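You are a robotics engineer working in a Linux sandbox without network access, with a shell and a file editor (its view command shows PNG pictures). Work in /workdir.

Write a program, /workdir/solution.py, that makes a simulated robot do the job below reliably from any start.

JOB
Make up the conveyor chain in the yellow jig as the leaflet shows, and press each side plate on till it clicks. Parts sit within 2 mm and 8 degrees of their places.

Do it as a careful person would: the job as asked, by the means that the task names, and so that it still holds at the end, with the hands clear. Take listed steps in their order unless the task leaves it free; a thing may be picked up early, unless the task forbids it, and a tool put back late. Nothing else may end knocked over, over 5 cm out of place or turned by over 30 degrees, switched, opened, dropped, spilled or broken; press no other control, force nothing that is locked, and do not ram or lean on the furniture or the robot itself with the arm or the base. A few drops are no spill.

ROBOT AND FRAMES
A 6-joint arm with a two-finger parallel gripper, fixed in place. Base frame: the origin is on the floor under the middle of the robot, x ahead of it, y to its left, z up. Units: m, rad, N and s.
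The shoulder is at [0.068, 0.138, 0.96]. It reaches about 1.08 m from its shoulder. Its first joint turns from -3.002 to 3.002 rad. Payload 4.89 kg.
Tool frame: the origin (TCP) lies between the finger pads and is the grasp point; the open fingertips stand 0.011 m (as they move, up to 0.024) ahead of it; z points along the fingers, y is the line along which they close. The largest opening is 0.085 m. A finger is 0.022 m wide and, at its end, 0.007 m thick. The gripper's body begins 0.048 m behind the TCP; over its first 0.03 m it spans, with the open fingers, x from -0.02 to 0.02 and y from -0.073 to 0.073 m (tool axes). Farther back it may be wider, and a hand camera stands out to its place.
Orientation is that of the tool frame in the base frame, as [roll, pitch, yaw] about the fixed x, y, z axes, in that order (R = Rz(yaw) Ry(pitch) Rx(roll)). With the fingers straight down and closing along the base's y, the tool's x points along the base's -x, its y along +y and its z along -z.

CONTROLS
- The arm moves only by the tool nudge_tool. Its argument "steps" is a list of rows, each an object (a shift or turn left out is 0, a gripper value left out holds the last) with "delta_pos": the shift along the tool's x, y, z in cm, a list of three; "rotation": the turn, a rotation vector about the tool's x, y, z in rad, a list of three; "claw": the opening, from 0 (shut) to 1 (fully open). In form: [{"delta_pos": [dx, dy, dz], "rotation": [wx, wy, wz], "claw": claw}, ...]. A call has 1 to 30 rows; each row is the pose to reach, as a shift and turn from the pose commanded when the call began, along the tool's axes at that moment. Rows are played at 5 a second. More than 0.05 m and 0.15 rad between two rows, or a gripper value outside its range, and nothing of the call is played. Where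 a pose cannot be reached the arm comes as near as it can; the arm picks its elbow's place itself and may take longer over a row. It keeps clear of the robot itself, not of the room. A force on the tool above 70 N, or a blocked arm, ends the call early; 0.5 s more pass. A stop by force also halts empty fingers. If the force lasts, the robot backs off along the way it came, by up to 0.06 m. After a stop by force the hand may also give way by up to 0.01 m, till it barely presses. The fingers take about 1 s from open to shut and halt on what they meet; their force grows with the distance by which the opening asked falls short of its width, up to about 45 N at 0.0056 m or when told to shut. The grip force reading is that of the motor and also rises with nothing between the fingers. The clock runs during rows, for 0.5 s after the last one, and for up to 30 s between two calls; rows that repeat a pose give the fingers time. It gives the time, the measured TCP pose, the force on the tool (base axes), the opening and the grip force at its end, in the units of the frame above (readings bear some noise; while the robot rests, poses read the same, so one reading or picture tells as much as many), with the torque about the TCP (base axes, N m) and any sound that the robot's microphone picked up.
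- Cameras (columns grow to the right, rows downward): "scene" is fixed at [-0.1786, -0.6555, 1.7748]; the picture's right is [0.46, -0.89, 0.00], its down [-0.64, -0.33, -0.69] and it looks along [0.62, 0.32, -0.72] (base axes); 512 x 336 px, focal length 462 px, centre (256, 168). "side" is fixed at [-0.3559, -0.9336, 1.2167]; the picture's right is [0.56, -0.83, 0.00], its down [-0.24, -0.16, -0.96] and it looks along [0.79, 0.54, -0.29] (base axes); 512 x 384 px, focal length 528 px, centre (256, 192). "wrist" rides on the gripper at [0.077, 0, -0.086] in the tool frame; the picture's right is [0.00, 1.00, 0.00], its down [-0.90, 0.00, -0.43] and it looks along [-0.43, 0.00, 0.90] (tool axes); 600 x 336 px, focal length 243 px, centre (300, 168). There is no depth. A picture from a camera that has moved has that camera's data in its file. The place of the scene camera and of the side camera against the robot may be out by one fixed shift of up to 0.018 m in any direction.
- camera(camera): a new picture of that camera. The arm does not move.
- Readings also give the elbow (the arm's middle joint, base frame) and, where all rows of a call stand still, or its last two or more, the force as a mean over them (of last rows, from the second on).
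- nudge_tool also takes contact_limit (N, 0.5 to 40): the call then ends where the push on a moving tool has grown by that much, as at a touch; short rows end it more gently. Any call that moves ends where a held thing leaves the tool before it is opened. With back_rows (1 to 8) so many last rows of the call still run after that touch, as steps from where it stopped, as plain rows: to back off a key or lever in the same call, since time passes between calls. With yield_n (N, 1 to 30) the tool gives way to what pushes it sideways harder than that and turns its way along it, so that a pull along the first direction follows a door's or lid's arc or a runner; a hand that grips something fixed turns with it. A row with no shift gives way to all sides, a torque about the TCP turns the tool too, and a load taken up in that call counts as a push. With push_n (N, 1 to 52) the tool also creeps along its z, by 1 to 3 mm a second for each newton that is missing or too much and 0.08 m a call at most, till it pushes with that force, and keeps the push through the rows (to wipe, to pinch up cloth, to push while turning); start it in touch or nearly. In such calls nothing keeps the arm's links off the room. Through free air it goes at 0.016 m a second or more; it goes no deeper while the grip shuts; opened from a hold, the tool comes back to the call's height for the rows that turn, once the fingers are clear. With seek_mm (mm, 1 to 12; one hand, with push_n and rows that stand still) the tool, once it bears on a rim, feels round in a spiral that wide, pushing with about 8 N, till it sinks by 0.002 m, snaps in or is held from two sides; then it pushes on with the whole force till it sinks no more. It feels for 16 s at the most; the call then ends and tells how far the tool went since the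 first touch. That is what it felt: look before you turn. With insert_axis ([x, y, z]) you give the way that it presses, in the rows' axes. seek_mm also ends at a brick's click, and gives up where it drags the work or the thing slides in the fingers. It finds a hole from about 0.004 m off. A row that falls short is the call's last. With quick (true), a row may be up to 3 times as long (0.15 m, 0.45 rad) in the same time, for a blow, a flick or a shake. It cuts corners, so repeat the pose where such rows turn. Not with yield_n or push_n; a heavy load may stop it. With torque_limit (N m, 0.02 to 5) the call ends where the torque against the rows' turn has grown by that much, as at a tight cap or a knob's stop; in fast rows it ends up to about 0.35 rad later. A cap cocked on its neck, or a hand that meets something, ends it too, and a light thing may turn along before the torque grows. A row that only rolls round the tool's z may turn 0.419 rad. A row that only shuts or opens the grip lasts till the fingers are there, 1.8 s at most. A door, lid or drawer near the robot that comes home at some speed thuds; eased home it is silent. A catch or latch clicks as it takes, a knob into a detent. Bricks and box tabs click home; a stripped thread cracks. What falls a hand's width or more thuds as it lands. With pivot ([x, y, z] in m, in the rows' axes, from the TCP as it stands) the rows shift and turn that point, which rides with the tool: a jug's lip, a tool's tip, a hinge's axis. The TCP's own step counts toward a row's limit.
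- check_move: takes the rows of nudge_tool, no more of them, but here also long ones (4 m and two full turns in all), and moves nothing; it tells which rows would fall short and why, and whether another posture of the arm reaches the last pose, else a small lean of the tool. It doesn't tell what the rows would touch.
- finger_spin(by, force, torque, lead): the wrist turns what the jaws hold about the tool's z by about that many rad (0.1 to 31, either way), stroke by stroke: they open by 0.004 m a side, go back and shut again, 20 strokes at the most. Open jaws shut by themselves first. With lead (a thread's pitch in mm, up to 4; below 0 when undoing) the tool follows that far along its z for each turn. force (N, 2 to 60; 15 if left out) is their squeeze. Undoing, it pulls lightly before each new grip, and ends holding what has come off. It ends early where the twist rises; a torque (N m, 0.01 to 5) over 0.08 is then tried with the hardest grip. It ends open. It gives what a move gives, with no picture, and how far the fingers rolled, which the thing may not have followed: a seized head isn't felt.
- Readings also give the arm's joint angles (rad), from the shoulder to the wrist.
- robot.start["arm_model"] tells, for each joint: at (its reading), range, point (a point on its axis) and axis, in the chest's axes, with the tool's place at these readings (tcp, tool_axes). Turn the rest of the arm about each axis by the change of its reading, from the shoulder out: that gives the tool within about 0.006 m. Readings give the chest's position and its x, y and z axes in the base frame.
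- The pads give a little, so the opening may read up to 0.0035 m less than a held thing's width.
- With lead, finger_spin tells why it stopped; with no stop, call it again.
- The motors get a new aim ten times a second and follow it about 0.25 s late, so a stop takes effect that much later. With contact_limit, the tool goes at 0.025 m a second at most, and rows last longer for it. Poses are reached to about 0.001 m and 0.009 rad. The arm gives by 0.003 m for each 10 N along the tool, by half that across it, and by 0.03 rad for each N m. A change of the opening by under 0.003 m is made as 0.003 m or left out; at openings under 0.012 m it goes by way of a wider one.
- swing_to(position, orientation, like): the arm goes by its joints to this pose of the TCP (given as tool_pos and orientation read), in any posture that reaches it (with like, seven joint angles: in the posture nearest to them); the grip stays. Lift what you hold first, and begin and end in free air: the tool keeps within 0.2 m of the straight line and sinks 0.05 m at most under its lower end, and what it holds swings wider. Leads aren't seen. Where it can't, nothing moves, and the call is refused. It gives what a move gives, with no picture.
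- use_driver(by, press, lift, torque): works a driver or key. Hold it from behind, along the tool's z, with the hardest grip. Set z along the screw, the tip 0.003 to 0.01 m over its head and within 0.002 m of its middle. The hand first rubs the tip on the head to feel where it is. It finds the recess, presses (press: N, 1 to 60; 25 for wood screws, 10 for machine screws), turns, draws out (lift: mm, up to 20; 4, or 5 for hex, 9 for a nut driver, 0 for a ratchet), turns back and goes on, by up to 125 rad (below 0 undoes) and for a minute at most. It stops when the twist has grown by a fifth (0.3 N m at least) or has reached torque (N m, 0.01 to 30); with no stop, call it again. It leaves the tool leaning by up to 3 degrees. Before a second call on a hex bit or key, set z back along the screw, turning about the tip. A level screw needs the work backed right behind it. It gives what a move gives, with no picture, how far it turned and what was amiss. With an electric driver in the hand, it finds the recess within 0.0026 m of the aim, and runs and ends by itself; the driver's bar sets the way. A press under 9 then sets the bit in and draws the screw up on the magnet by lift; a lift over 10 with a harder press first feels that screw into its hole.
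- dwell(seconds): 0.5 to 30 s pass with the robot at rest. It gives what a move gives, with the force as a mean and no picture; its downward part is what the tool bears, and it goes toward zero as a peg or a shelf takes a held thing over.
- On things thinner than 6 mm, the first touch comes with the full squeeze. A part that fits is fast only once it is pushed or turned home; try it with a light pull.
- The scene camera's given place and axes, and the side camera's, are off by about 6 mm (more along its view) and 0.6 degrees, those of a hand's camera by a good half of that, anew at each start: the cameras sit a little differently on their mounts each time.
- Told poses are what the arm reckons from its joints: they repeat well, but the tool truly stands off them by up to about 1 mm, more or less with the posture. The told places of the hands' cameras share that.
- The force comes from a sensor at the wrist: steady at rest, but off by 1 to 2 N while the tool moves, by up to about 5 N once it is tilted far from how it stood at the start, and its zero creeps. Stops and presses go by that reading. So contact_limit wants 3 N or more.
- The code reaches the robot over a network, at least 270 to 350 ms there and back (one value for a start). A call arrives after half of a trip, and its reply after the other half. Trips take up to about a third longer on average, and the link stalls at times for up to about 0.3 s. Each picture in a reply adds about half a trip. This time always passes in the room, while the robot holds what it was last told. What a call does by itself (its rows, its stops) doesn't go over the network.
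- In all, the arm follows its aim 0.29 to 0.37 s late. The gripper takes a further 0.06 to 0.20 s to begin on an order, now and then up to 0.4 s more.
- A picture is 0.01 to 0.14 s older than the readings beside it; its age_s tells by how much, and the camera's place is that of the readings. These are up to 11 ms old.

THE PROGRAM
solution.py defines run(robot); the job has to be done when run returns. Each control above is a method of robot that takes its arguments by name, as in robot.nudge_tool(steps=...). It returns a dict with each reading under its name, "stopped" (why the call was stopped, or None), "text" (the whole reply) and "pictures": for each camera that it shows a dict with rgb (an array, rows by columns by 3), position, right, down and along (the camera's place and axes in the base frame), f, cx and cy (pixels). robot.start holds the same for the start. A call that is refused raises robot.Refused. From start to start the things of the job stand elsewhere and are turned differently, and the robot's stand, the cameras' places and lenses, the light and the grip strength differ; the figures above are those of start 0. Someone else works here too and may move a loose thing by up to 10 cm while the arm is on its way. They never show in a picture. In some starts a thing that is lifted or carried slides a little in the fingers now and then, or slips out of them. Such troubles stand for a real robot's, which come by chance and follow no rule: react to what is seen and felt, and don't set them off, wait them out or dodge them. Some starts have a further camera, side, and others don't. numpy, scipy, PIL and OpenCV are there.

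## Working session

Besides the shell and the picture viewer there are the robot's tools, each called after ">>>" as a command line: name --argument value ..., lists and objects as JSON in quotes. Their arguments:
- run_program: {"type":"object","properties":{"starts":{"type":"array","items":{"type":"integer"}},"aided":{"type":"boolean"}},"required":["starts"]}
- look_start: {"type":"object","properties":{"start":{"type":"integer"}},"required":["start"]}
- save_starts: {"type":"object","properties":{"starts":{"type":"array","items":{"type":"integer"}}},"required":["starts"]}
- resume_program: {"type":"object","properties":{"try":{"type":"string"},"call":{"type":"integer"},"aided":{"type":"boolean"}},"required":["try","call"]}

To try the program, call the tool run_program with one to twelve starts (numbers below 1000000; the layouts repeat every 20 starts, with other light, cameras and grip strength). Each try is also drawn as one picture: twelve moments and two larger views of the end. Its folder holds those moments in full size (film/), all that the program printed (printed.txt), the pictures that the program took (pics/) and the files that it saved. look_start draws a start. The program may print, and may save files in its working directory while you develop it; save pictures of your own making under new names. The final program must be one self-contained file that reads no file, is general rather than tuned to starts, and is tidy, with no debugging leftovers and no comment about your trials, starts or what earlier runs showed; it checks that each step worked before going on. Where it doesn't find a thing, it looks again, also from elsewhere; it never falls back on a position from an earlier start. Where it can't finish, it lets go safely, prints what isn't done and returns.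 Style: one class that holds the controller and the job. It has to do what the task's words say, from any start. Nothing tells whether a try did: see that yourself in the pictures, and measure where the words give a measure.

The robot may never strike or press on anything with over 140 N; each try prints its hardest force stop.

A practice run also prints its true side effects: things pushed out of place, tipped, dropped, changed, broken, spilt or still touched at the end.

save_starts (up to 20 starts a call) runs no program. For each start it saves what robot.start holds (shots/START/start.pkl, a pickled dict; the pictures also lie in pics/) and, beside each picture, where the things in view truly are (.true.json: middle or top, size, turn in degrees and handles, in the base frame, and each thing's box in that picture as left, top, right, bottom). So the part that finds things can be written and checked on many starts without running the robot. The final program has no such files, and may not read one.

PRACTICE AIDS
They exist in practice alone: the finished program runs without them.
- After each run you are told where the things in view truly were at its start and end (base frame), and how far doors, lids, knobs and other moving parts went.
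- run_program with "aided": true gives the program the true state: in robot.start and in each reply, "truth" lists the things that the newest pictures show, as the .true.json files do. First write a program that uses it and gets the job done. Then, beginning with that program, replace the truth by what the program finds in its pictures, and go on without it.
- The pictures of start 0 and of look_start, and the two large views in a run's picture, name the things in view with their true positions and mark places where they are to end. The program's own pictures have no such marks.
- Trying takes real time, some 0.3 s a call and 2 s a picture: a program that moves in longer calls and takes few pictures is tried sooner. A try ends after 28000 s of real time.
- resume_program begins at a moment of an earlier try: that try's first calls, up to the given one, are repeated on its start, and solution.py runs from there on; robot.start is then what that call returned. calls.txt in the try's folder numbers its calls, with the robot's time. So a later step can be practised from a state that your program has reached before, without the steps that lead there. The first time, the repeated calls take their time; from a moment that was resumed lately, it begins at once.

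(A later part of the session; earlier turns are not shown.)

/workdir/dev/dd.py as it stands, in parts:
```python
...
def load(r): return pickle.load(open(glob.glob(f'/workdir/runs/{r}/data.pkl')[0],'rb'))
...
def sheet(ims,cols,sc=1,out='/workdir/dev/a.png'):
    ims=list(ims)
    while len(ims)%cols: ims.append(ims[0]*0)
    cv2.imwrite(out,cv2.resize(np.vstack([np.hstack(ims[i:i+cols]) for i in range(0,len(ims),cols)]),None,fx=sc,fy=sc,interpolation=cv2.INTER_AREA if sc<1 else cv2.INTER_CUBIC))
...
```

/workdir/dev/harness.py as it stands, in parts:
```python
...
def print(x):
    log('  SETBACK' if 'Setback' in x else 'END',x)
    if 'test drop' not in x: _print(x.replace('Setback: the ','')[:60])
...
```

>>> run_program --starts '[1200,1221,1242,1263,1284,1305,1326,1347,1368,1389]'

```text
start 1200: the program ran to its end; ended at 636 s after 330 calls; force stops 0; side effects: none; picture: runs/025_start1200/film.png
truly, at the start (base frame, m): chain jig middle [0.728, -0.262, 0.757], turned -135.0 degrees; pin link middle [0.825, -0.004, 0.775], turned -128.0 degrees; pin link middle [0.892, -0.057, 0.775], turned -128.0 degrees; pin link middle [0.959, -0.109, 0.775], turned -128.0 degrees; roller link middle [0.844, 0.075, 0.762], turned -135.0 degrees; roller link middle [0.986, -0.01, 0.762], turned -128.0 degrees; roller link middle [0.402, -0.526, 0.75], turned -49.0 degrees; roller link middle [0.495, -0.516, 0.762], turned -135.0 degrees; side plate middle [0.47, -0.357, 0.766], turned -135.0 degrees; side plate middle [0.53, -0.417, 0.766], turned -135.0 degrees; side plate middle [0.59, -0.477, 0.766], turned -135.0 degrees
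truly, at the end (base frame, m): chain jig middle [0.728, -0.262, 0.757], turned -135.0 degrees; pin link middle [0.782, -0.208, 0.77], turned -135.0 degrees; pin link middle [0.729, -0.262, 0.77], turned -135.0 degrees; pin link middle [0.674, -0.315, 0.77], turned -135.0 degrees; roller link middle [0.701, -0.289, 0.768], turned -136.0 degrees; roller link middle [0.755, -0.235, 0.768], turned 46.0 degrees; roller link middle [0.648, -0.342, 0.768], turned 45.0 degrees; roller link middle [0.809, -0.181, 0.768], turned 45.0 degrees; side plate middle [0.674, -0.315, 0.779], turned 45.0 degrees; side plate middle [0.782, -0.208, 0.779], turned 45.0 degrees; side plate middle [0.729, -0.262, 0.779], turned 45.0 degrees; parts board middle [0.499, -0.449, 0.752], turned -135.0 degrees; chain leaflet middle [0.953, -0.472, 0.873], turned -125.0 degrees; parts board middle [0.92, -0.021, 0.75], turned -128.0 degrees
The chain is made up and all side plates clicked.

start 1221: the program ran to its end; ended at 595 s after 328 calls; force stops 0; side effects: none; picture: runs/025_start1221/film.png
truly, at the start (base frame, m): chain jig middle [0.438, 0.339, 0.757], turned -45.0 degrees; pin link middle [0.165, 0.458, 0.775], turned -50.0 degrees; pin link middle [0.23, 0.513, 0.775], turned -50.0 degrees; pin link middle [0.295, 0.568, 0.775], turned -50.0 degrees; roller link middle [0.457, 0.435, 0.75], turned 178.0 degrees; roller link middle [0.204, 0.614, 0.762], turned -50.0 degrees; roller link middle [0.431, 0.223, 0.75], turned -43.0 degrees; roller link middle [0.697, 0.089, 0.762], turned -46.0 degrees; side plate middle [0.537, 0.068, 0.766], turned -46.0 degrees; side plate middle [0.599, 0.126, 0.766], turned -46.0 degrees; side plate middle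 [0.66, 0.185, 0.766], turned -46.0 degrees; parts board middle [0.201, 0.547, 0.75], turned -50.0 degrees
truly, at the end (base frame, m): chain jig middle [0.438, 0.339, 0.757], turned -45.0 degrees; pin link middle [0.385, 0.394, 0.77], turned -45.0 degrees; pin link middle [0.439, 0.34, 0.77], turned -45.0 degrees; pin link middle [0.493, 0.286, 0.77], turned -45.0 degrees; roller link middle [0.466, 0.313, 0.768], turned 136.0 degrees; roller link middle [0.412, 0.367, 0.768], turned 135.0 degrees; roller link middle [0.358, 0.421, 0.768], turned -44.0 degrees; roller link middle [0.519, 0.259, 0.768], turned -46.0 degrees; side plate middle [0.493, 0.286, 0.779], turned -45.0 degrees; side plate middle [0.385, 0.394, 0.779], turned -45.0 degrees; side plate middle [0.439, 0.34, 0.779], turned -45.0 degrees; parts board middle [0.63, 0.094, 0.752], turned -46.0 degrees; chain leaflet middle [0.658, 0.569, 0.873], turned -45.0 degrees
Setback: the roller link is no longer where it was seen.
The chain is made up and all side plates clicked.

start 1242: the program ran to its end; ended at 1124 s after 591 calls; force stops 0; side effects: none; picture: runs/025_start1242/film.png
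truly, at the start (base frame, m): chain jig middle [0.474, 0.516, 0.757], turned -45.0 degrees; pin link middle [0.227, 0.618, 0.775], turned -40.0 degrees; pin link middle [0.281, 0.683, 0.775], turned -40.0 degrees; pin link middle [0.335, 0.749, 0.775], turned -40.0 degrees; roller link middle [0.309, 0.477, 0.75], turned 169.0 degrees; roller link middle [0.237, 0.778, 0.762], turned -40.0 degrees; roller link middle [0.761, 0.207, 0.75], turned -116.0 degrees; roller link middle [0.722, 0.27, 0.762], turned -53.0 degrees; side plate middle [0.561, 0.268, 0.766], turned -53.0 degrees; side plate middle [0.629, 0.319, 0.766], turned -53.0 degrees; side plate middle [0.697, 0.37, 0.766], turned -53.0 degrees; parts board middle [0.656, 0.283, 0.752], turned -53.0 degrees
truly, at the end (base frame, m): chain jig middle [0.474, 0.516, 0.757], turned -45.0 degrees; pin link middle [0.42, 0.57, 0.77], turned -45.0 degrees; pin link middle [0.474, 0.517, 0.77], turned -45.0 degrees; pin link middle [0.528, 0.463, 0.77], turned -45.0 degrees; roller link middle [0.393, 0.597, 0.768], turned -44.0 degrees; roller link middle [0.447, 0.544, 0.768], turned 136.0 degrees; roller link middle [0.555, 0.436, 0.768], turned -46.0 degrees; roller link middle [0.501, 0.49, 0.768], turned -45.0 degrees; side plate middle [0.474, 0.517, 0.779], turned -45.0 degrees; side plate middle [0.42, 0.57, 0.779], turned 135.0 degrees; side plate middle [0.528, 0.463, 0.779], turned -45.0 degrees; parts board middle [0.656, 0.283, 0.752], turned -53.0 degrees; chain leaflet middle [0.676, 0.74, 0.873], turned -36.0 degrees; parts board middle [0.247, 0.712, 0.75], turned -40.0 degrees
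Setback: the roller link slipped out of the fingers.
Setback: the roller link slipped out of the fingers.
Setback: the roller link slipped out of the fingers.
Setback: something is in the fingers' way at the roller link.
Setback: the roller link slipped out of the fingers.
The chain is made up and all side plates clicked.

start 1263: the program ran to its end; ended at 561 s after 303 calls; force stops 0; side effects: none; picture: runs/025_start1263/film.png
truly, at the start (base frame, m): chain jig middle [0.474, 0.587, 0.757], turned -45.0 degrees; pin link middle [0.22, 0.686, 0.775], turned -38.0 degrees; pin link middle [0.273, 0.753, 0.775], turned -38.0 degrees; pin link middle [0.326, 0.819, 0.775], turned -38.0 degrees; roller link middle [0.31, 0.545, 0.75], turned 41.0 degrees; roller link middle [0.227, 0.847, 0.762], turned -38.0 degrees; roller link middle [0.382, 0.433, 0.75], turned -94.0 degrees; roller link middle [0.72, 0.322, 0.762], turned -44.0 degrees; side plate middle [0.561, 0.295, 0.766], turned -44.0 degrees; side plate middle [0.62, 0.356, 0.766], turned -44.0 degrees; side plate middle [0.68, 0.417, 0.766], turned -44.0 degrees; parts board middle [0.652, 0.324, 0.752], turned -44.0 degrees
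truly, at the end (base frame, m): chain jig middle [0.474, 0.587, 0.757], turned -45.0 degrees; pin link middle [0.42, 0.642, 0.77], turned -45.0 degrees; pin link middle [0.474, 0.587, 0.77], turned -45.0 degrees; pin link middle [0.528, 0.533, 0.77], turned -45.0 degrees; roller link middle [0.447, 0.614, 0.768], turned 135.0 degrees; roller link middle [0.501, 0.56, 0.768], turned 135.0 degrees; roller link middle [0.393, 0.668, 0.768], turned -44.0 degrees; roller link middle [0.555, 0.506, 0.768], turned -46.0 degrees; side plate middle [0.528, 0.533, 0.779], turned -45.0 degrees; side plate middle [0.474, 0.587, 0.779], turned -45.0 degrees; side plate middle [0.42, 0.642, 0.779], turned 135.0 degrees; parts board middle [0.652, 0.324, 0.752], turned -44.0 degrees; chain leaflet middle [0.693, 0.804, 0.873], turned -40.0 degrees; parts board middle [0.238, 0.781, 0.75], turned -38.0 degrees
The chain is made up and all side plates clicked.

start 1284: the program ran to its end; ended at 593 s after 317 calls; force stops 0; side effects: none; picture: runs/025_start1284/film.png
truly, at the start (base frame, m): chain jig middle [0.509, 0.34, 0.757], turned -45.0 degrees; pin link middle [0.246, 0.46, 0.775], turned -48.0 degrees; pin link middle [0.309, 0.518, 0.775], turned -48.0 degrees; pin link middle [0.372, 0.575, 0.775], turned -48.0 degrees; roller link middle [0.382, 0.331, 0.75], turned -14.0 degrees; roller link middle [0.278, 0.618, 0.762], turned -48.0 degrees; roller link middle [0.84, 0.195, 0.756], turned 27.0 degrees; roller link middle [0.77, 0.116, 0.762], turned -42.0 degrees; side plate middle [0.612, 0.082, 0.766], turned -42.0 degrees; side plate middle [0.669, 0.146, 0.766], turned -42.0 degrees; side plate middle [0.726, 0.209, 0.766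], turned -42.0 degrees; parts board middle [0.703, 0.116, 0.752], turned -42.0 degrees
truly, at the end (base frame, m): chain jig middle [0.509, 0.34, 0.757], turned -45.0 degrees; pin link middle [0.455, 0.394, 0.77], turned -45.0 degrees; pin link middle [0.509, 0.34, 0.77], turned -45.0 degrees; pin link middle [0.564, 0.285, 0.77], turned -45.0 degrees; roller link middle [0.428, 0.421, 0.768], turned -44.0 degrees; roller link middle [0.482, 0.367, 0.768], turned 135.0 degrees; roller link middle [0.59, 0.259, 0.768], turned -45.0 degrees; roller link middle [0.536, 0.313, 0.768], turned -45.0 degrees; side plate middle [0.564, 0.285, 0.779], turned -45.0 degrees; side plate middle [0.455, 0.394, 0.779], turned -45.0 degrees; side plate middle [0.509, 0.34, 0.779], turned -45.0 degrees; parts board middle [0.703, 0.116, 0.752], turned -42.0 degrees; chain leaflet middle [0.742, 0.533, 0.873], turned -35.0 degrees; parts board middle [0.279, 0.551, 0.75], turned -48.0 degrees
The chain is made up and all side plates clicked.

start 1305: the program ran to its end; ended at 553 s after 305 calls; force stops 0; side effects: none; picture: runs/025_start1305/film.png
truly, at the start (base frame, m): chain jig middle [0.474, 0.446, 0.757], turned -45.0 degrees; pin link middle [0.205, 0.561, 0.775], turned -54.0 degrees; pin link middle [0.273, 0.611, 0.775], turned -54.0 degrees; pin link middle [0.342, 0.661, 0.775], turned -54.0 degrees; roller link middle [0.487, 0.548, 0.75], turned -3.0 degrees; roller link middle [0.254, 0.714, 0.762], turned -54.0 degrees; roller link middle [0.472, 0.238, 0.75], turned -57.0 degrees; roller link middle [0.72, 0.199, 0.762], turned -45.0 degrees; side plate middle [0.561, 0.176, 0.766], turned -45.0 degrees; side plate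 middle [0.621, 0.235, 0.766], turned -45.0 degrees; side plate middle [0.682, 0.295, 0.766], turned -45.0 degrees; parts board middle [0.653, 0.203, 0.752], turned -45.0 degrees
truly, at the end (base frame, m): chain jig middle [0.474, 0.446, 0.757], turned -45.0 degrees; pin link middle [0.42, 0.5, 0.77], turned -45.0 degrees; pin link middle [0.528, 0.392, 0.77], turned -45.0 degrees; pin link middle [0.475, 0.446, 0.77], turned -45.0 degrees; roller link middle [0.393, 0.527, 0.768], turned 136.0 degrees; roller link middle [0.447, 0.473, 0.768], turned 135.0 degrees; roller link middle [0.501, 0.419, 0.768], turned -45.0 degrees; roller link middle [0.555, 0.365, 0.768], turned -46.0 degrees; side plate middle [0.528, 0.392, 0.779], turned -45.0 degrees; side plate middle [0.475, 0.446, 0.779], turned -45.0 degrees; side plate middle [0.42, 0.5, 0.779], turned -45.0 degrees; parts board middle [0.653, 0.203, 0.752], turned -45.0 degrees; chain leaflet middle [0.696, 0.665, 0.873], turned -52.0 degrees; parts board middle [0.247, 0.647, 0.75], turned -54.0 degrees
The chain is made up and all side plates clicked.

start 1326: the program ran to its end; ended at 603 s after 314 calls; force stops 0; side effects: none; picture: runs/025_start1326/film.png
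truly, at the start (base frame, m): chain jig middle [0.587, -0.403, 0.757], turned -135.0 degrees; pin link middle [0.695, -0.154, 0.775], turned -131.0 degrees; pin link middle [0.759, -0.209, 0.775], turned -131.0 degrees; pin link middle [0.824, -0.264, 0.775], turned -131.0 degrees; roller link middle [0.673, -0.047, 0.75], turned 59.0 degrees; roller link middle [0.855, -0.166, 0.762], turned -131.0 degrees; roller link middle [0.392, -0.706, 0.762], turned -112.0 degrees; roller link middle [0.343, -0.648, 0.762], turned -126.0 degrees; side plate middle [0.293, -0.495, 0.766], turned -126.0 degrees; side plate middle [0.362, -0.545, 0.766], turned -126.0 degrees; side plate middle [0.431, -0.595, 0.766], turned -126.0 degrees; parts board middle [0.336, -0.581, 0.752], turned -126.0 degrees
truly, at the end (base frame, m): chain jig middle [0.587, -0.403, 0.757], turned -135.0 degrees; pin link middle [0.641, -0.35, 0.77], turned -135.0 degrees; pin link middle [0.587, -0.404, 0.77], turned -135.0 degrees; pin link middle [0.533, -0.458, 0.77], turned -135.0 degrees; roller link middle [0.56, -0.431, 0.768], turned -135.0 degrees; roller link middle [0.614, -0.377, 0.768], turned 45.0 degrees; roller link middle [0.506, -0.484, 0.768], turned -136.0 degrees; roller link middle [0.668, -0.322, 0.768], turned 46.0 degrees; side plate middle [0.533, -0.458, 0.779], turned -135.0 degrees; side plate middle [0.587, -0.404, 0.779], turned -135.0 degrees; side plate middle [0.641, -0.35, 0.779], turned 45.0 degrees; parts board middle [0.336, -0.581, 0.752], turned -126.0 degrees; chain leaflet middle [0.793, -0.652, 0.873], turned -131.0 degrees; parts board middle [0.788, -0.175, 0.75], turned -131.0 degrees
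Setback: the fingers missed the roller link.
The chain is made up and all side plates clicked.

start 1347: the program ran to its end; ended at 593 s after 302 calls; force stops 0; side effects: none; picture: runs/025_start1347/film.png
truly, at the start (base frame, m): chain jig middle [0.474, 0.445, 0.757], turned -45.0 degrees; pin link middle [0.188, 0.553, 0.775], turned -51.0 degrees; pin link middle [0.254, 0.606, 0.775], turned -51.0 degrees; pin link middle [0.32, 0.66, 0.775], turned -51.0 degrees; roller link middle [0.271, 0.509, 0.75], turned 109.0 degrees; roller link middle [0.23, 0.709, 0.762], turned -51.0 degrees; roller link middle [0.662, 0.408, 0.75], turned -62.0 degrees; roller link middle [0.724, 0.21, 0.762], turned -42.0 degrees; side plate middle [0.567, 0.175, 0.766], turned -42.0 degrees; side plate middle [0.623, 0.239, 0.766], turned -42.0 degrees; side plate middle [0.679, 0.303, 0.766], turned -42.0 degrees; parts board middle [0.657, 0.209, 0.752], turned -42.0 degrees
truly, at the end (base frame, m): chain jig middle [0.474, 0.445, 0.757], turned -45.0 degrees; pin link middle [0.42, 0.5, 0.77], turned -45.0 degrees; pin link middle [0.528, 0.392, 0.77], turned -45.0 degrees; pin link middle [0.474, 0.446, 0.77], turned -45.0 degrees; roller link middle [0.447, 0.473, 0.768], turned -45.0 degrees; roller link middle [0.501, 0.419, 0.768], turned 135.0 degrees; roller link middle [0.393, 0.527, 0.768], turned -44.0 degrees; roller link middle [0.555, 0.365, 0.768], turned -46.0 degrees; side plate middle [0.528, 0.392, 0.779], turned -45.0 degrees; side plate middle [0.474, 0.446, 0.779], turned -45.0 degrees; side plate middle [0.42, 0.5, 0.779], turned -46.0 degrees; parts board middle [0.657, 0.209, 0.752], turned -42.0 degrees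; chain leaflet middle [0.709, 0.636, 0.873], turned -54.0 degrees
The chain is made up and all side plates clicked.

start 1368: the program ran to its end; ended at 590 s after 317 calls; force stops 0; side effects: none; picture: runs/025_start1368/film.png
truly, at the start (base frame, m): chain jig middle [0.403, 0.375, 0.757], turned -45.0 degrees; pin link middle [0.153, 0.474, 0.775], turned -41.0 degrees; pin link middle [0.209, 0.538, 0.775], turned -41.0 degrees; pin link middle [0.265, 0.602, 0.775], turned -41.0 degrees; roller link middle [0.122, 0.442, 0.762], turned -54.0 degrees; roller link middle [0.167, 0.634, 0.762], turned -41.0 degrees; roller link middle [0.64, 0.288, 0.756], turned 6.0 degrees; roller link middle [0.659, 0.117, 0.762], turned -45.0 degrees; side plate middle [0.5, 0.092, 0.766], turned -45.0 degrees; side plate middle [0.56, 0.152, 0.766], turned -45.0 degrees; side plate middle [0.62, 0.213, 0.766], turned -45.0 degrees; parts board middle [0.175, 0.567, 0.75], turned -41.0 degrees; chain leaflet middle [0.619, 0.605, 0.873], turned -46.0 degrees
truly, at the end (base frame, m): chain jig middle [0.403, 0.375, 0.757], turned -45.0 degrees; pin link middle [0.349, 0.429, 0.77], turned -45.0 degrees; pin link middle [0.403, 0.375, 0.77], turned -45.0 degrees; pin link middle [0.457, 0.321, 0.77], turned -45.0 degrees; roller link middle [0.376, 0.402, 0.768], turned 135.0 degrees; roller link middle [0.43, 0.348, 0.768], turned 136.0 degrees; roller link middle [0.322, 0.456, 0.768], turned 136.0 degrees; roller link middle [0.484, 0.294, 0.768], turned -46.0 degrees; side plate middle [0.457, 0.321, 0.779], turned -45.0 degrees; side plate middle [0.403, 0.375, 0.779], turned -44.0 degrees; side plate middle [0.349, 0.429,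 0.779], turned -45.0 degrees; parts board middle [0.592, 0.121, 0.752], turned -45.0 degrees; chain leaflet middle [0.619, 0.605, 0.873], turned -46.0 degrees; parts board middle [0.175, 0.567, 0.75], turned -41.0 degrees
The chain is made up and all side plates clicked.

start 1389: the program ran to its end; ended at 772 s after 419 calls; force stops 0; side effects: none; picture: runs/025_start1389/film.png
truly, at the start (base frame, m): chain jig middle [0.438, 0.339, 0.757], turned -45.0 degrees; pin link middle [0.186, 0.437, 0.775], turned -41.0 degrees; pin link middle [0.242, 0.501, 0.775], turned -41.0 degrees; pin link middle [0.298, 0.565, 0.775], turned -41.0 degrees; roller link middle [0.419, 0.526, 0.75], turned -104.0 degrees; roller link middle [0.2, 0.597, 0.762], turned -41.0 degrees; roller link middle [0.439, 0.066, 0.75], turned 137.0 degrees; roller link middle [0.693, 0.106, 0.762], turned -45.0 degrees; side plate middle [0.534, 0.081, 0.766], turned -45.0 degrees; side plate middle [0.594, 0.142, 0.766], turned -45.0 degrees; side plate middle [0.654, 0.202, 0.766], turned -45.0 degrees; parts board middle [0.626, 0.11, 0.752], turned -45.0 degrees
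truly, at the end (base frame, m): chain jig middle [0.438, 0.34, 0.757], turned -45.0 degrees; pin link middle [0.384, 0.394, 0.77], turned -45.0 degrees; pin link middle [0.438, 0.34, 0.77], turned -45.0 degrees; pin link middle [0.492, 0.286, 0.77], turned -45.0 degrees; roller link middle [0.411, 0.367, 0.768], turned 135.0 degrees; roller link middle [0.465, 0.313, 0.768], turned 135.0 degrees; roller link middle [0.358, 0.421, 0.768], turned 136.0 degrees; roller link middle [0.519, 0.259, 0.768], turned -45.0 degrees; side plate middle [0.492, 0.286, 0.779], turned -45.0 degrees; side plate middle [0.384, 0.394, 0.779], turned -45.0 degrees; side plate middle [0.438, 0.34, 0.779], turned -45.0 degrees; parts board middle [0.626, 0.11, 0.752], turned -45.0 degrees; chain leaflet middle [0.657, 0.578, 0.873], turned -34.0 degrees; parts board middle [0.208, 0.53, 0.75], turned -41.0 degrees
Setback: something is in the fingers' way at the roller link.
Setback: the roller link did not go in.
Setback: the side plate slipped out of the fingers.
Setback: the side plate slipped out of the fingers.
The chain is made up and all side plates clicked.
```

```bash
cd /workdir; ls runs/025_start1389 runs/025_start1389/film; ls runs/025_start1389/pics | wc -l; cat runs/025_start1389/printed.txt
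```

```text
runs/025_start1389:
calls.txt
film
film.png
pics
printed.txt
solution.py

runs/025_start1389/film:
00_0s.png
01_30s.png
02_64s.png
03_89s.png
04_132s.png
05_172s.png
06_245s.png
07_305s.png
08_429s.png
09_535s.png
10_698s.png
11_772s.png
260
Setback: something is in the fingers' way at the roller link.
Setback: the roller link did not go in.
Setback: the side plate slipped out of the fingers.
Setback: the side plate slipped out of the fingers.
The chain is made up and all side plates clicked.
```

View /workdir/runs/025_start1242/film.png

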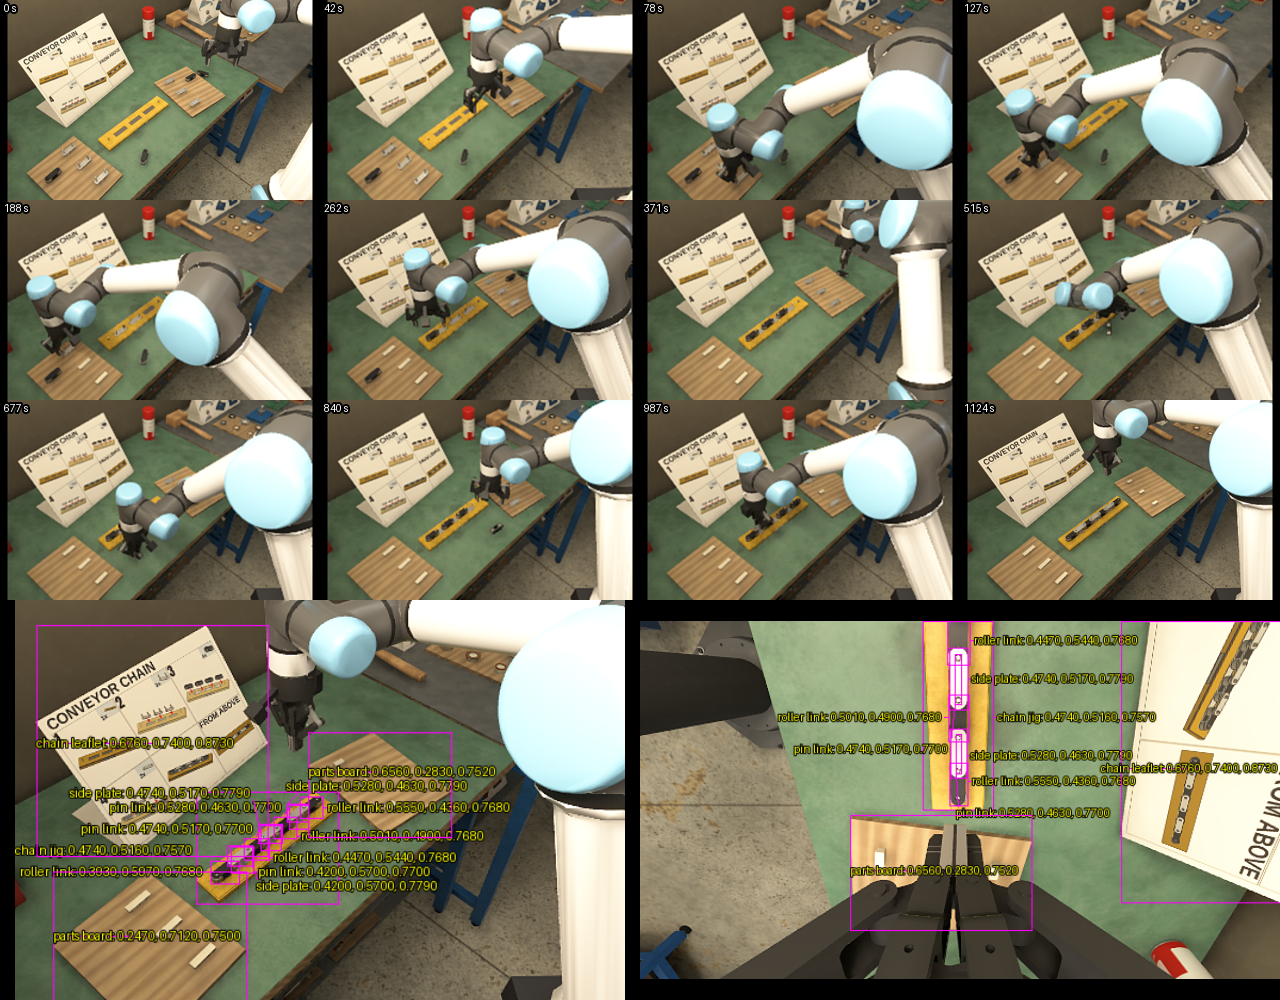

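View /workdir/runs/025_start1389/film.png

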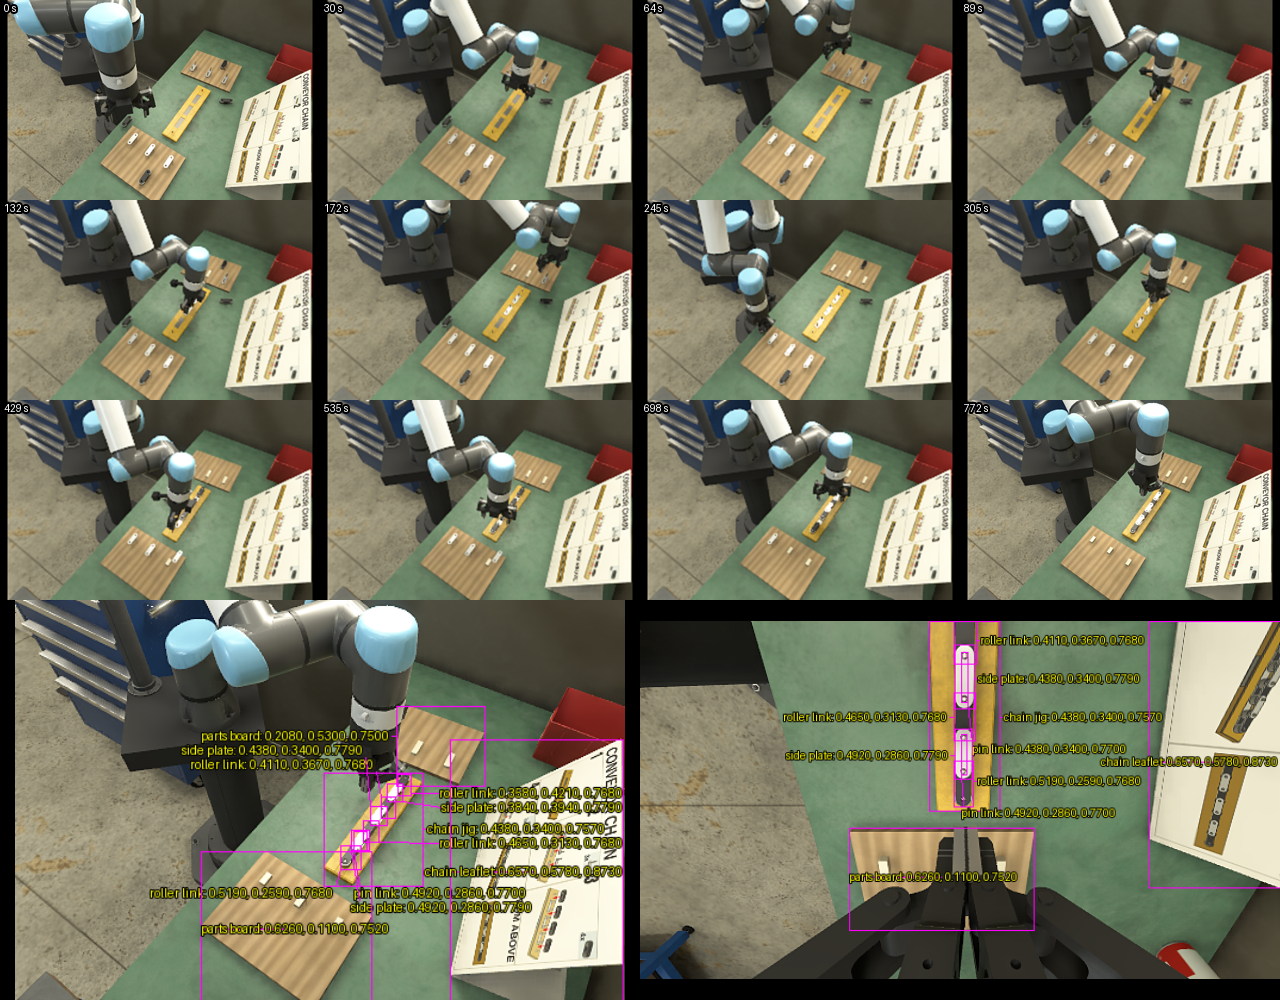

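>>> run_program --starts '[2410,2431,2452,2473,2494,2515,2536,2557,2578,2599]'

```text
start 2410: the program ran to its end; ended at 707 s after 361 calls; force stops 0; side effects: none; picture: runs/026_start2410/film.png
truly, at the start (base frame, m): chain jig middle [0.403, 0.728, 0.757], turned -45.0 degrees; pin link middle [0.129, 0.82, 0.775], turned -52.0 degrees; pin link middle [0.196, 0.872, 0.775], turned -52.0 degrees; pin link middle [0.264, 0.924, 0.775], turned -52.0 degrees; roller link middle [0.204, 0.67, 0.75], turned -98.0 degrees; roller link middle [0.174, 0.975, 0.762], turned -52.0 degrees; roller link middle [0.471, 0.386, 0.75], turned -174.0 degrees; roller link middle [0.658, 0.495, 0.762], turned -45.0 degrees; side plate middle [0.499, 0.47, 0.766], turned -45.0 degrees; side plate middle [0.559, 0.53, 0.766], turned -45.0 degrees; side plate middle [0.619, 0.59, 0.766], turned -45.0 degrees
truly, at the end (base frame, m): chain jig middle [0.403, 0.728, 0.757], turned -45.0 degrees; pin link middle [0.349, 0.782, 0.77], turned -45.0 degrees; pin link middle [0.457, 0.675, 0.77], turned -45.0 degrees; pin link middle [0.404, 0.729, 0.77], turned -45.0 degrees; roller link middle [0.376, 0.756, 0.768], turned -45.0 degrees; roller link middle [0.322, 0.809, 0.768], turned -45.0 degrees; roller link middle [0.43, 0.702, 0.768], turned -45.0 degrees; roller link middle [0.484, 0.648, 0.768], turned 134.0 degrees; side plate middle [0.457, 0.675, 0.779], turned 135.0 degrees; side plate middle [0.349, 0.782, 0.779], turned 135.0 degrees; side plate middle [0.404, 0.729, 0.779], turned 135.0 degrees; parts board middle [0.59, 0.499, 0.752], turned -45.0 degrees; chain leaflet middle [0.618, 0.982, 0.873], turned -52.0 degrees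; parts board middle [0.169, 0.91, 0.75], turned -51.0 degrees
Setback: the fingers missed the roller link.
The chain is made up and all side plates clicked.

start 2431: the program ran to its end; ended at 573 s after 305 calls; force stops 0; side effects: none; picture: runs/026_start2431/film.png
truly, at the start (base frame, m): chain jig middle [0.474, 0.516, 0.757], turned -45.0 degrees; pin link middle [0.21, 0.631, 0.775], turned -46.0 degrees; pin link middle [0.272, 0.689, 0.775], turned -46.0 degrees; pin link middle [0.333, 0.748, 0.775], turned -46.0 degrees; roller link middle [0.092, 0.698, 0.762], turned -101.0 degrees; roller link middle [0.239, 0.789, 0.762], turned -46.0 degrees; roller link middle [0.762, 0.192, 0.75], turned 21.0 degrees; roller link middle [0.718, 0.275, 0.762], turned -46.0 degrees; side plate middle [0.559, 0.253, 0.766], turned -46.0 degrees; side plate middle [0.62, 0.312, 0.766], turned -46.0 degrees; side plate middle [0.681, 0.371, 0.766], turned -46.0 degrees; parts board middle [0.651, 0.28, 0.752], turned -46.0 degrees
truly, at the end (base frame, m): chain jig middle [0.474, 0.516, 0.757], turned -45.0 degrees; pin link middle [0.421, 0.57, 0.77], turned -45.0 degrees; pin link middle [0.474, 0.516, 0.77], turned -45.0 degrees; pin link middle [0.528, 0.462, 0.77], turned -45.0 degrees; roller link middle [0.501, 0.489, 0.768], turned 135.0 degrees; roller link middle [0.447, 0.543, 0.768], turned 135.0 degrees; roller link middle [0.555, 0.436, 0.768], turned -46.0 degrees; roller link middle [0.393, 0.597, 0.768], turned 136.0 degrees; side plate middle [0.528, 0.462, 0.779], turned -45.0 degrees; side plate middle [0.421, 0.57, 0.779], turned 135.0 degrees; side plate middle [0.474, 0.516, 0.779], turned -45.0 degrees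; parts board middle [0.651, 0.28, 0.752], turned -46.0 degrees; chain leaflet middle [0.736, 0.721, 0.873], turned -54.0 degrees; parts board middle [0.241, 0.722, 0.75], turned -46.0 degrees
The chain is made up and all side plates clicked.

start 2452: the program ran to its end; ended at 642 s after 348 calls; force stops 0; side effects: none; picture: runs/026_start2452/film.png
truly, at the start (base frame, m): chain jig middle [0.474, 0.375, 0.757], turned -45.0 degrees; pin link middle [0.188, 0.494, 0.775], turned -55.0 degrees; pin link middle [0.257, 0.544, 0.775], turned -55.0 degrees; pin link middle [0.326, 0.593, 0.775], turned -55.0 degrees; roller link middle [0.432, 0.573, 0.75], turned 165.0 degrees; roller link middle [0.239, 0.647, 0.762], turned -55.0 degrees; roller link middle [0.727, 0.271, 0.757], turned 55.0 degrees; roller link middle [0.737, 0.127, 0.762], turned -39.0 degrees; side plate middle [0.581, 0.087, 0.766], turned -39.0 degrees; side plate middle [0.635, 0.152, 0.766], turned -39.0 degrees; side plate middle [0.689, 0.218, 0.766], turned -39.0 degrees; parts board middle [0.669, 0.124, 0.752], turned -39.0 degrees
truly, at the end (base frame, m): chain jig middle [0.474, 0.375, 0.757], turned -45.0 degrees; pin link middle [0.42, 0.429, 0.77], turned -45.0 degrees; pin link middle [0.528, 0.321, 0.77], turned -45.0 degrees; pin link middle [0.474, 0.375, 0.77], turned -45.0 degrees; roller link middle [0.447, 0.402, 0.768], turned 135.0 degrees; roller link middle [0.393, 0.456, 0.768], turned 136.0 degrees; roller link middle [0.501, 0.348, 0.768], turned 135.0 degrees; roller link middle [0.555, 0.294, 0.768], turned -45.0 degrees; side plate middle [0.528, 0.321, 0.779], turned -45.0 degrees; side plate middle [0.474, 0.375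, 0.779], turned -45.0 degrees; side plate middle [0.42, 0.429, 0.779], turned -45.0 degrees; parts board middle [0.67, 0.124, 0.752], turned -39.0 degrees; chain leaflet middle [0.694, 0.621, 0.873], turned -53.0 degrees
Setback: the fingers missed the roller link.
The chain is made up and all side plates clicked.

start 2473: the program ran to its end; ended at 654 s after 336 calls; force stops 0; side effects: none; picture: runs/026_start2473/film.png
truly, at the start (base frame, m): chain jig middle [0.474, 0.516, 0.757], turned -45.0 degrees; pin link middle [0.229, 0.638, 0.775], turned -42.0 degrees; pin link middle [0.286, 0.701, 0.775], turned -42.0 degrees; pin link middle [0.342, 0.765, 0.775], turned -42.0 degrees; roller link middle [0.185, 0.767, 0.762], turned 135.0 degrees; roller link middle [0.245, 0.798, 0.762], turned -42.0 degrees; roller link middle [0.451, 0.424, 0.75], turned 162.0 degrees; roller link middle [0.738, 0.274, 0.762], turned -48.0 degrees; side plate middle [0.578, 0.258, 0.766], turned -48.0 degrees; side plate middle [0.641, 0.315, 0.766], turned -48.0 degrees; side plate middle [0.704, 0.372, 0.766], turned -48.0 degrees
truly, at the end (base frame, m): chain jig middle [0.474, 0.516, 0.757], turned -45.0 degrees; pin link middle [0.42, 0.571, 0.77], turned -45.0 degrees; pin link middle [0.474, 0.516, 0.77], turned -45.0 degrees; pin link middle [0.528, 0.462, 0.77], turned -45.0 degrees; roller link middle [0.501, 0.489, 0.768], turned -45.0 degrees; roller link middle [0.447, 0.543, 0.768], turned 135.0 degrees; roller link middle [0.393, 0.597, 0.768], turned -44.0 degrees; roller link middle [0.555, 0.436, 0.768], turned -46.0 degrees; side plate middle [0.528, 0.462, 0.779], turned -45.0 degrees; side plate middle [0.42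, 0.571, 0.779], turned 135.0 degrees; side plate middle [0.474, 0.516, 0.779], turned -45.0 degrees; parts board middle [0.671, 0.281, 0.752], turned -48.0 degrees; chain leaflet middle [0.693, 0.745, 0.873], turned -49.0 degrees; parts board middle [0.252, 0.731, 0.75], turned -42.0 degrees
Setback: the fingers missed the roller link.
The chain is made up and all side plates clicked.

start 2494: the program ran to its end; ended at 551 s after 303 calls; force stops 0; side effects: none; picture: runs/026_start2494/film.png
truly, at the start (base frame, m): chain jig middle [0.438, 0.481, 0.757], turned -45.0 degrees; pin link middle [0.17, 0.592, 0.775], turned -47.0 degrees; pin link middle [0.232, 0.65, 0.775], turned -47.0 degrees; pin link middle [0.295, 0.708, 0.775], turned -47.0 degrees; roller link middle [0.224, 0.546, 0.75], turned -149.0 degrees; roller link middle [0.201, 0.75, 0.762], turned -47.0 degrees; roller link middle [0.434, 0.288, 0.75], turned 63.0 degrees; roller link middle [0.692, 0.247, 0.762], turned -41.0 degrees; side plate middle [0.535, 0.212, 0.766], turned -41.0 degrees; side plate middle [0.591, 0.276, 0.766], turned -41.0 degrees; side plate middle [0.647, 0.34, 0.766], turned -41.0 degrees; parts board middle [0.202, 0.683, 0.75], turned -47.0 degrees
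truly, at the end (base frame, m): chain jig middle [0.438, 0.481, 0.757], turned -45.0 degrees; pin link middle [0.385, 0.535, 0.77], turned -45.0 degrees; pin link middle [0.439, 0.481, 0.77], turned -45.0 degrees; pin link middle [0.493, 0.427, 0.77], turned -45.0 degrees; roller link middle [0.412, 0.508, 0.768], turned 135.0 degrees; roller link middle [0.466, 0.454, 0.768], turned 135.0 degrees; roller link middle [0.358, 0.562, 0.768], turned 136.0 degrees; roller link middle [0.52, 0.4, 0.768], turned -46.0 degrees; side plate middle [0.493, 0.427, 0.779], turned -45.0 degrees; side plate middle [0.439, 0.481, 0.779], turned -45.0 degrees; side plate middle [0.385, 0.535, 0.779], turned 135.0 degrees; parts board middle [0.625, 0.246, 0.752], turned -41.0 degrees; chain leaflet middle [0.694, 0.685, 0.873], turned -34.0 degrees; parts board middle [0.202, 0.683, 0.75], turned -47.0 degrees
The chain is made up and all side plates clicked.

start 2515: the program ran to its end; ended at 608 s after 327 calls; force stops 0; side effects: none; picture: runs/026_start2515/film.png
truly, at the start (base frame, m): chain jig middle [0.438, 0.339, 0.757], turned -45.0 degrees; pin link middle [0.149, 0.46, 0.775], turned -57.0 degrees; pin link middle [0.221, 0.506, 0.775], turned -57.0 degrees; pin link middle [0.292, 0.552, 0.775], turned -57.0 degrees; roller link middle [0.11, 0.38, 0.75], turned 67.0 degrees; roller link middle [0.207, 0.61, 0.762], turned -57.0 degrees; roller link middle [0.694, 0.28, 0.75], turned 113.0 degrees; roller link middle [0.69, 0.11, 0.762], turned -43.0 degrees; side plate middle [0.532, 0.08, 0.766], turned -43.0 degrees; side plate middle [0.59, 0.142, 0.766], turned -43.0 degrees; side plate middle [0.648, 0.204, 0.766], turned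 -43.0 degrees; chain leaflet middle [0.657, 0.567, 0.873], turned -49.0 degrees; parts board middle [0.196, 0.544, 0.75], turned -57.0 degrees
truly, at the end (base frame, m): chain jig middle [0.438, 0.339, 0.757], turned -45.0 degrees; pin link middle [0.385, 0.394, 0.77], turned -45.0 degrees; pin link middle [0.493, 0.286, 0.77], turned -45.0 degrees; pin link middle [0.439, 0.34, 0.77], turned -45.0 degrees; roller link middle [0.466, 0.313, 0.768], turned -45.0 degrees; roller link middle [0.412, 0.367, 0.768], turned 135.0 degrees; roller link middle [0.358, 0.42, 0.768], turned -44.0 degrees; roller link middle [0.52, 0.259, 0.768], turned -46.0 degrees; side plate middle [0.493, 0.286, 0.779], turned -45.0 degrees; side plate middle [0.385, 0.394, 0.779], turned -45.0 degrees; side plate middle [0.439, 0.34, 0.779], turned -45.0 degrees; parts board middle [0.622, 0.111, 0.752], turned -43.0 degrees; chain leaflet middle [0.657, 0.567, 0.873], turned -49.0 degrees
Setback: the roller link slipped out of the fingers.
The chain is made up and all side plates clicked.

start 2536: the program ran to its end; ended at 534 s after 303 calls; force stops 0; side effects: none; picture: runs/026_start2536/film.png
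truly, at the start (base frame, m): chain jig middle [0.587, -0.403, 0.757], turned -135.0 degrees; pin link middle [0.686, -0.146, 0.775], turned -131.0 degrees; pin link middle [0.75, -0.202, 0.775], turned -131.0 degrees; pin link middle [0.814, -0.258, 0.775], turned -131.0 degrees; roller link middle [0.717, -0.054, 0.762], turned 3.0 degrees; roller link middle [0.846, -0.16, 0.762], turned -131.0 degrees; roller link middle [0.378, -0.455, 0.75], turned -74.0 degrees; roller link middle [0.322, -0.653, 0.762], turned -139.0 degrees; side plate middle [0.309, -0.492, 0.766], turned -139.0 degrees; side plate middle [0.364, -0.557, 0.766], turned -139.0 degrees; side plate middle [0.42, -0.621, 0.766], turned -139.0 degrees; parts board middle [0.779, -0.168, 0.75], turned -131.0 degrees; parts board middle [0.33, -0.586, 0.752], turned -139.0 degrees
truly, at the end (base frame, m): chain jig middle [0.587, -0.403, 0.757], turned -135.0 degrees; pin link middle [0.641, -0.35, 0.77], turned -135.0 degrees; pin link middle [0.587, -0.404, 0.77], turned -135.0 degrees; pin link middle [0.533, -0.458, 0.77], turned -135.0 degrees; roller link middle [0.56, -0.431, 0.768], turned -135.0 degrees; roller link middle [0.614, -0.377, 0.768], turned 46.0 degrees; roller link middle [0.668, -0.323, 0.768], turned 46.0 degrees; roller link middle [0.506, -0.484, 0.768], turned -136.0 degrees; side plate middle [0.533, -0.458, 0.779], turned -135.0 degrees; side plate middle [0.641, -0.35, 0.779], turned 45.0 degrees; side plate middle [0.587, -0.404, 0.779], turned -135.0 degrees; parts board middle [0.33, -0.586, 0.752], turned -139.0 degrees; chain leaflet middle [0.84, -0.614, 0.873], turned -134.0 degrees; parts board middle [0.78, -0.168, 0.75], turned -131.0 degrees
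The chain is made up and all side plates clicked.

start 2557: the program ran to its end; ended at 659 s after 341 calls; force stops 0; side effects: none; picture: runs/026_start2557/film.png
truly, at the start (base frame, m): chain jig middle [0.474, 0.445, 0.757], turned -45.0 degrees; pin link middle [0.198, 0.571, 0.775], turned -51.0 degrees; pin link middle [0.265, 0.624, 0.775], turned -51.0 degrees; pin link middle [0.331, 0.677, 0.775], turned -51.0 degrees; roller link middle [0.119, 0.711, 0.757], turned -4.0 degrees; roller link middle [0.24, 0.726, 0.762], turned -51.0 degrees; roller link middle [0.495, 0.16, 0.75], turned 146.0 degrees; roller link middle [0.737, 0.204, 0.762], turned -46.0 degrees; side plate middle [0.578, 0.181, 0.766], turned -46.0 degrees; side plate middle [0.639, 0.24, 0.766], turned -46.0 degrees; side plate middle [0.699, 0.3, 0.766], turned -46.0 degrees; parts board middle [0.67, 0.208, 0.752], turned -46.0 degrees
truly, at the end (base frame, m): chain jig middle [0.474, 0.445, 0.757], turned -45.0 degrees; pin link middle [0.42, 0.5, 0.77], turned -45.0 degrees; pin link middle [0.474, 0.446, 0.77], turned -45.0 degrees; pin link middle [0.528, 0.392, 0.77], turned -45.0 degrees; roller link middle [0.555, 0.365, 0.768], turned 134.0 degrees; roller link middle [0.447, 0.473, 0.768], turned 135.0 degrees; roller link middle [0.393, 0.527, 0.768], turned -44.0 degrees; roller link middle [0.501, 0.419, 0.768], turned -45.0 degrees; side plate middle [0.528, 0.392, 0.779], turned -45.0 degrees; side plate middle [0.42, 0.5, 0.779], turned -45.0 degrees; side plate middle [0.474, 0.446, 0.779], turned -45.0 degrees; parts board middle [0.67, 0.208, 0.752], turned -46.0 degrees; chain leaflet middle [0.709, 0.657, 0.873], turned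 -60.0 degrees
Setback: the roller link slipped out of the fingers.
The chain is made up and all side plates clicked.

start 2578: the program ran to its end; ended at 580 s after 303 calls; force stops 0; side effects: none; picture: runs/026_start2578/film.png
truly, at the start (base frame, m): chain jig middle [0.474, 0.446, 0.757], turned -45.0 degrees; pin link middle [0.219, 0.554, 0.775], turned -45.0 degrees; pin link middle [0.28, 0.614, 0.775], turned -45.0 degrees; pin link middle [0.34, 0.673, 0.775], turned -45.0 degrees; roller link middle [0.103, 0.633, 0.762], turned -82.0 degrees; roller link middle [0.245, 0.713, 0.762], turned -45.0 degrees; roller link middle [0.652, 0.393, 0.75], turned 177.0 degrees; roller link middle [0.727, 0.208, 0.762], turned -42.0 degrees; side plate middle [0.57, 0.176, 0.766], turned -42.0 degrees; side plate middle [0.627, 0.239, 0.766], turned -42.0 degrees; side plate middle [0.684, 0.301, 0.766], turned -42.0 degrees; parts board middle [0.248, 0.646, 0.75], turned -45.0 degrees
truly, at the end (base frame, m): chain jig middle [0.474, 0.446, 0.757], turned -45.0 degrees; pin link middle [0.42, 0.5, 0.77], turned -45.0 degrees; pin link middle [0.474, 0.446, 0.77], turned -45.0 degrees; pin link middle [0.528, 0.392, 0.77], turned -45.0 degrees; roller link middle [0.501, 0.419, 0.768], turned 135.0 degrees; roller link middle [0.447, 0.473, 0.768], turned 135.0 degrees; roller link middle [0.393, 0.526, 0.768], turned -44.0 degrees; roller link middle [0.555, 0.365, 0.768], turned -45.0 degrees; side plate middle [0.528, 0.392, 0.779], turned -45.0 degrees; side plate middle [0.474, 0.446, 0.779], turned -45.0 degrees; side plate middle [0.42, 0.5, 0.779], turned -45.0 degrees; parts board middle [0.66, 0.208, 0.752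], turned -42.0 degrees; chain leaflet middle [0.693, 0.668, 0.873], turned -54.0 degrees; parts board middle [0.248, 0.646, 0.75], turned -45.0 degrees
The chain is made up and all side plates clicked.

start 2599: the program ran to its end; ended at 655 s after 348 calls; force stops 0; side effects: none; picture: runs/026_start2599/film.png
truly, at the start (base frame, m): chain jig middle [0.474, 0.446, 0.757], turned -45.0 degrees; pin link middle [0.216, 0.541, 0.775], turned -45.0 degrees; pin link middle [0.276, 0.601, 0.775], turned -45.0 degrees; pin link middle [0.336, 0.661, 0.775], turned -45.0 degrees; roller link middle [0.139, 0.719, 0.75], turned 112.0 degrees; roller link middle [0.24, 0.7, 0.762], turned -45.0 degrees; roller link middle [0.582, 0.455, 0.75], turned -103.0 degrees; roller link middle [0.74, 0.217, 0.762], turned -28.0 degrees; side plate middle [0.595, 0.145, 0.766], turned -28.0 degrees; side plate middle [0.634, 0.221, 0.766], turned -28.0 degrees; side plate middle [0.674, 0.296, 0.766], turned -28.0 degrees; parts board middle [0.674, 0.2, 0.752], turned -28.0 degrees
truly, at the end (base frame, m): chain jig middle [0.474, 0.446, 0.757], turned -45.0 degrees; pin link middle [0.42, 0.5, 0.77], turned -45.0 degrees; pin link middle [0.474, 0.446, 0.77], turned -45.0 degrees; pin link middle [0.528, 0.392, 0.77], turned -45.0 degrees; roller link middle [0.555, 0.365, 0.768], turned -46.0 degrees; roller link middle [0.447, 0.473, 0.768], turned 135.0 degrees; roller link middle [0.393, 0.527, 0.768], turned -44.0 degrees; roller link middle [0.501, 0.419, 0.768], turned -45.0 degrees; side plate middle [0.528, 0.392, 0.779], turned -45.0 degrees; side plate middle [0.474, 0.446, 0.779], turned -45.0 degrees; side plate middle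 [0.42, 0.5, 0.779], turned -45.0 degrees; parts board middle [0.674, 0.2, 0.752], turned -28.0 degrees; chain leaflet middle [0.714, 0.66, 0.873], turned -57.0 degrees; parts board middle [0.244, 0.633, 0.75], turned -45.0 degrees
Setback: the roller link slipped out of the fingers.
Setback: the fingers missed the roller link.
The chain is made up and all side plates clicked.
```

```bash
cd /workdir; ls runs/026_start2473/pics | head -4; cat > dev/q.py <<'E'
import glob,json,cv2,numpy as np,re
from dd import sheet
ims=[]
for s in (2410,2452,2473,2599):
    F=sorted(glob.glob(f'/workdir/runs/026_start{s}/pics/*wrist*.json'),key=lambda f:int(re.findall(r'(\d+)_wrist',f)[0]))
    P=np.array([json.load(open(f))['position'] for f in F])
    for i in range(20,len(F)-4):
        d=min(np.linalg.norm(P[i+3]-P[i+k]) for k in (0,1))+min(np.linalg.norm(P[i+4]-P[i+k]) for k in (0,1))
        if d<.03:
            print(s,F[i][-14:],round(d,3))
            k=3+int(np.linalg.norm(P[i+4]-P[i+1])<np.linalg.norm(P[i+3]-P[i+1]))
            for j in (i+1,i+2,i+k):
                im=cv2.imread(F[j].replace('.json','.png')); cv2.putText(im,f'{s} {j}',(5,25),0,.8,(255,0,255),2); ims.append(im)
            break
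sheet(ims,3,.7)
E=[cv2.imread(f)[620:980,640:1280] for f in sorted(glob.glob('/workdir/runs/02[56]_*/film.png'))]
sheet([cv2.resize(cv2.imread(sorted(glob.glob(d+'/film/*.png'))[-1]),(384,252),interpolation=cv2.INTER_AREA) for d in sorted(glob.glob('/workdir/runs/02[56]_*'))],4,1,'/workdir/dev/b.png')
E
cd dev && python q.py; cmp main.py ../solution.py && cmp ../solution.py ../runs/026_start2599/solution.py && echo same
```

```text
000_scene.json
000_scene.png
000_side.json
000_side.png
2410 164_wrist.json 0.001
2452 156_wrist.json 0.005
2473 205_wrist.json 0.006
2599 242_wrist.json 0.027
same
```

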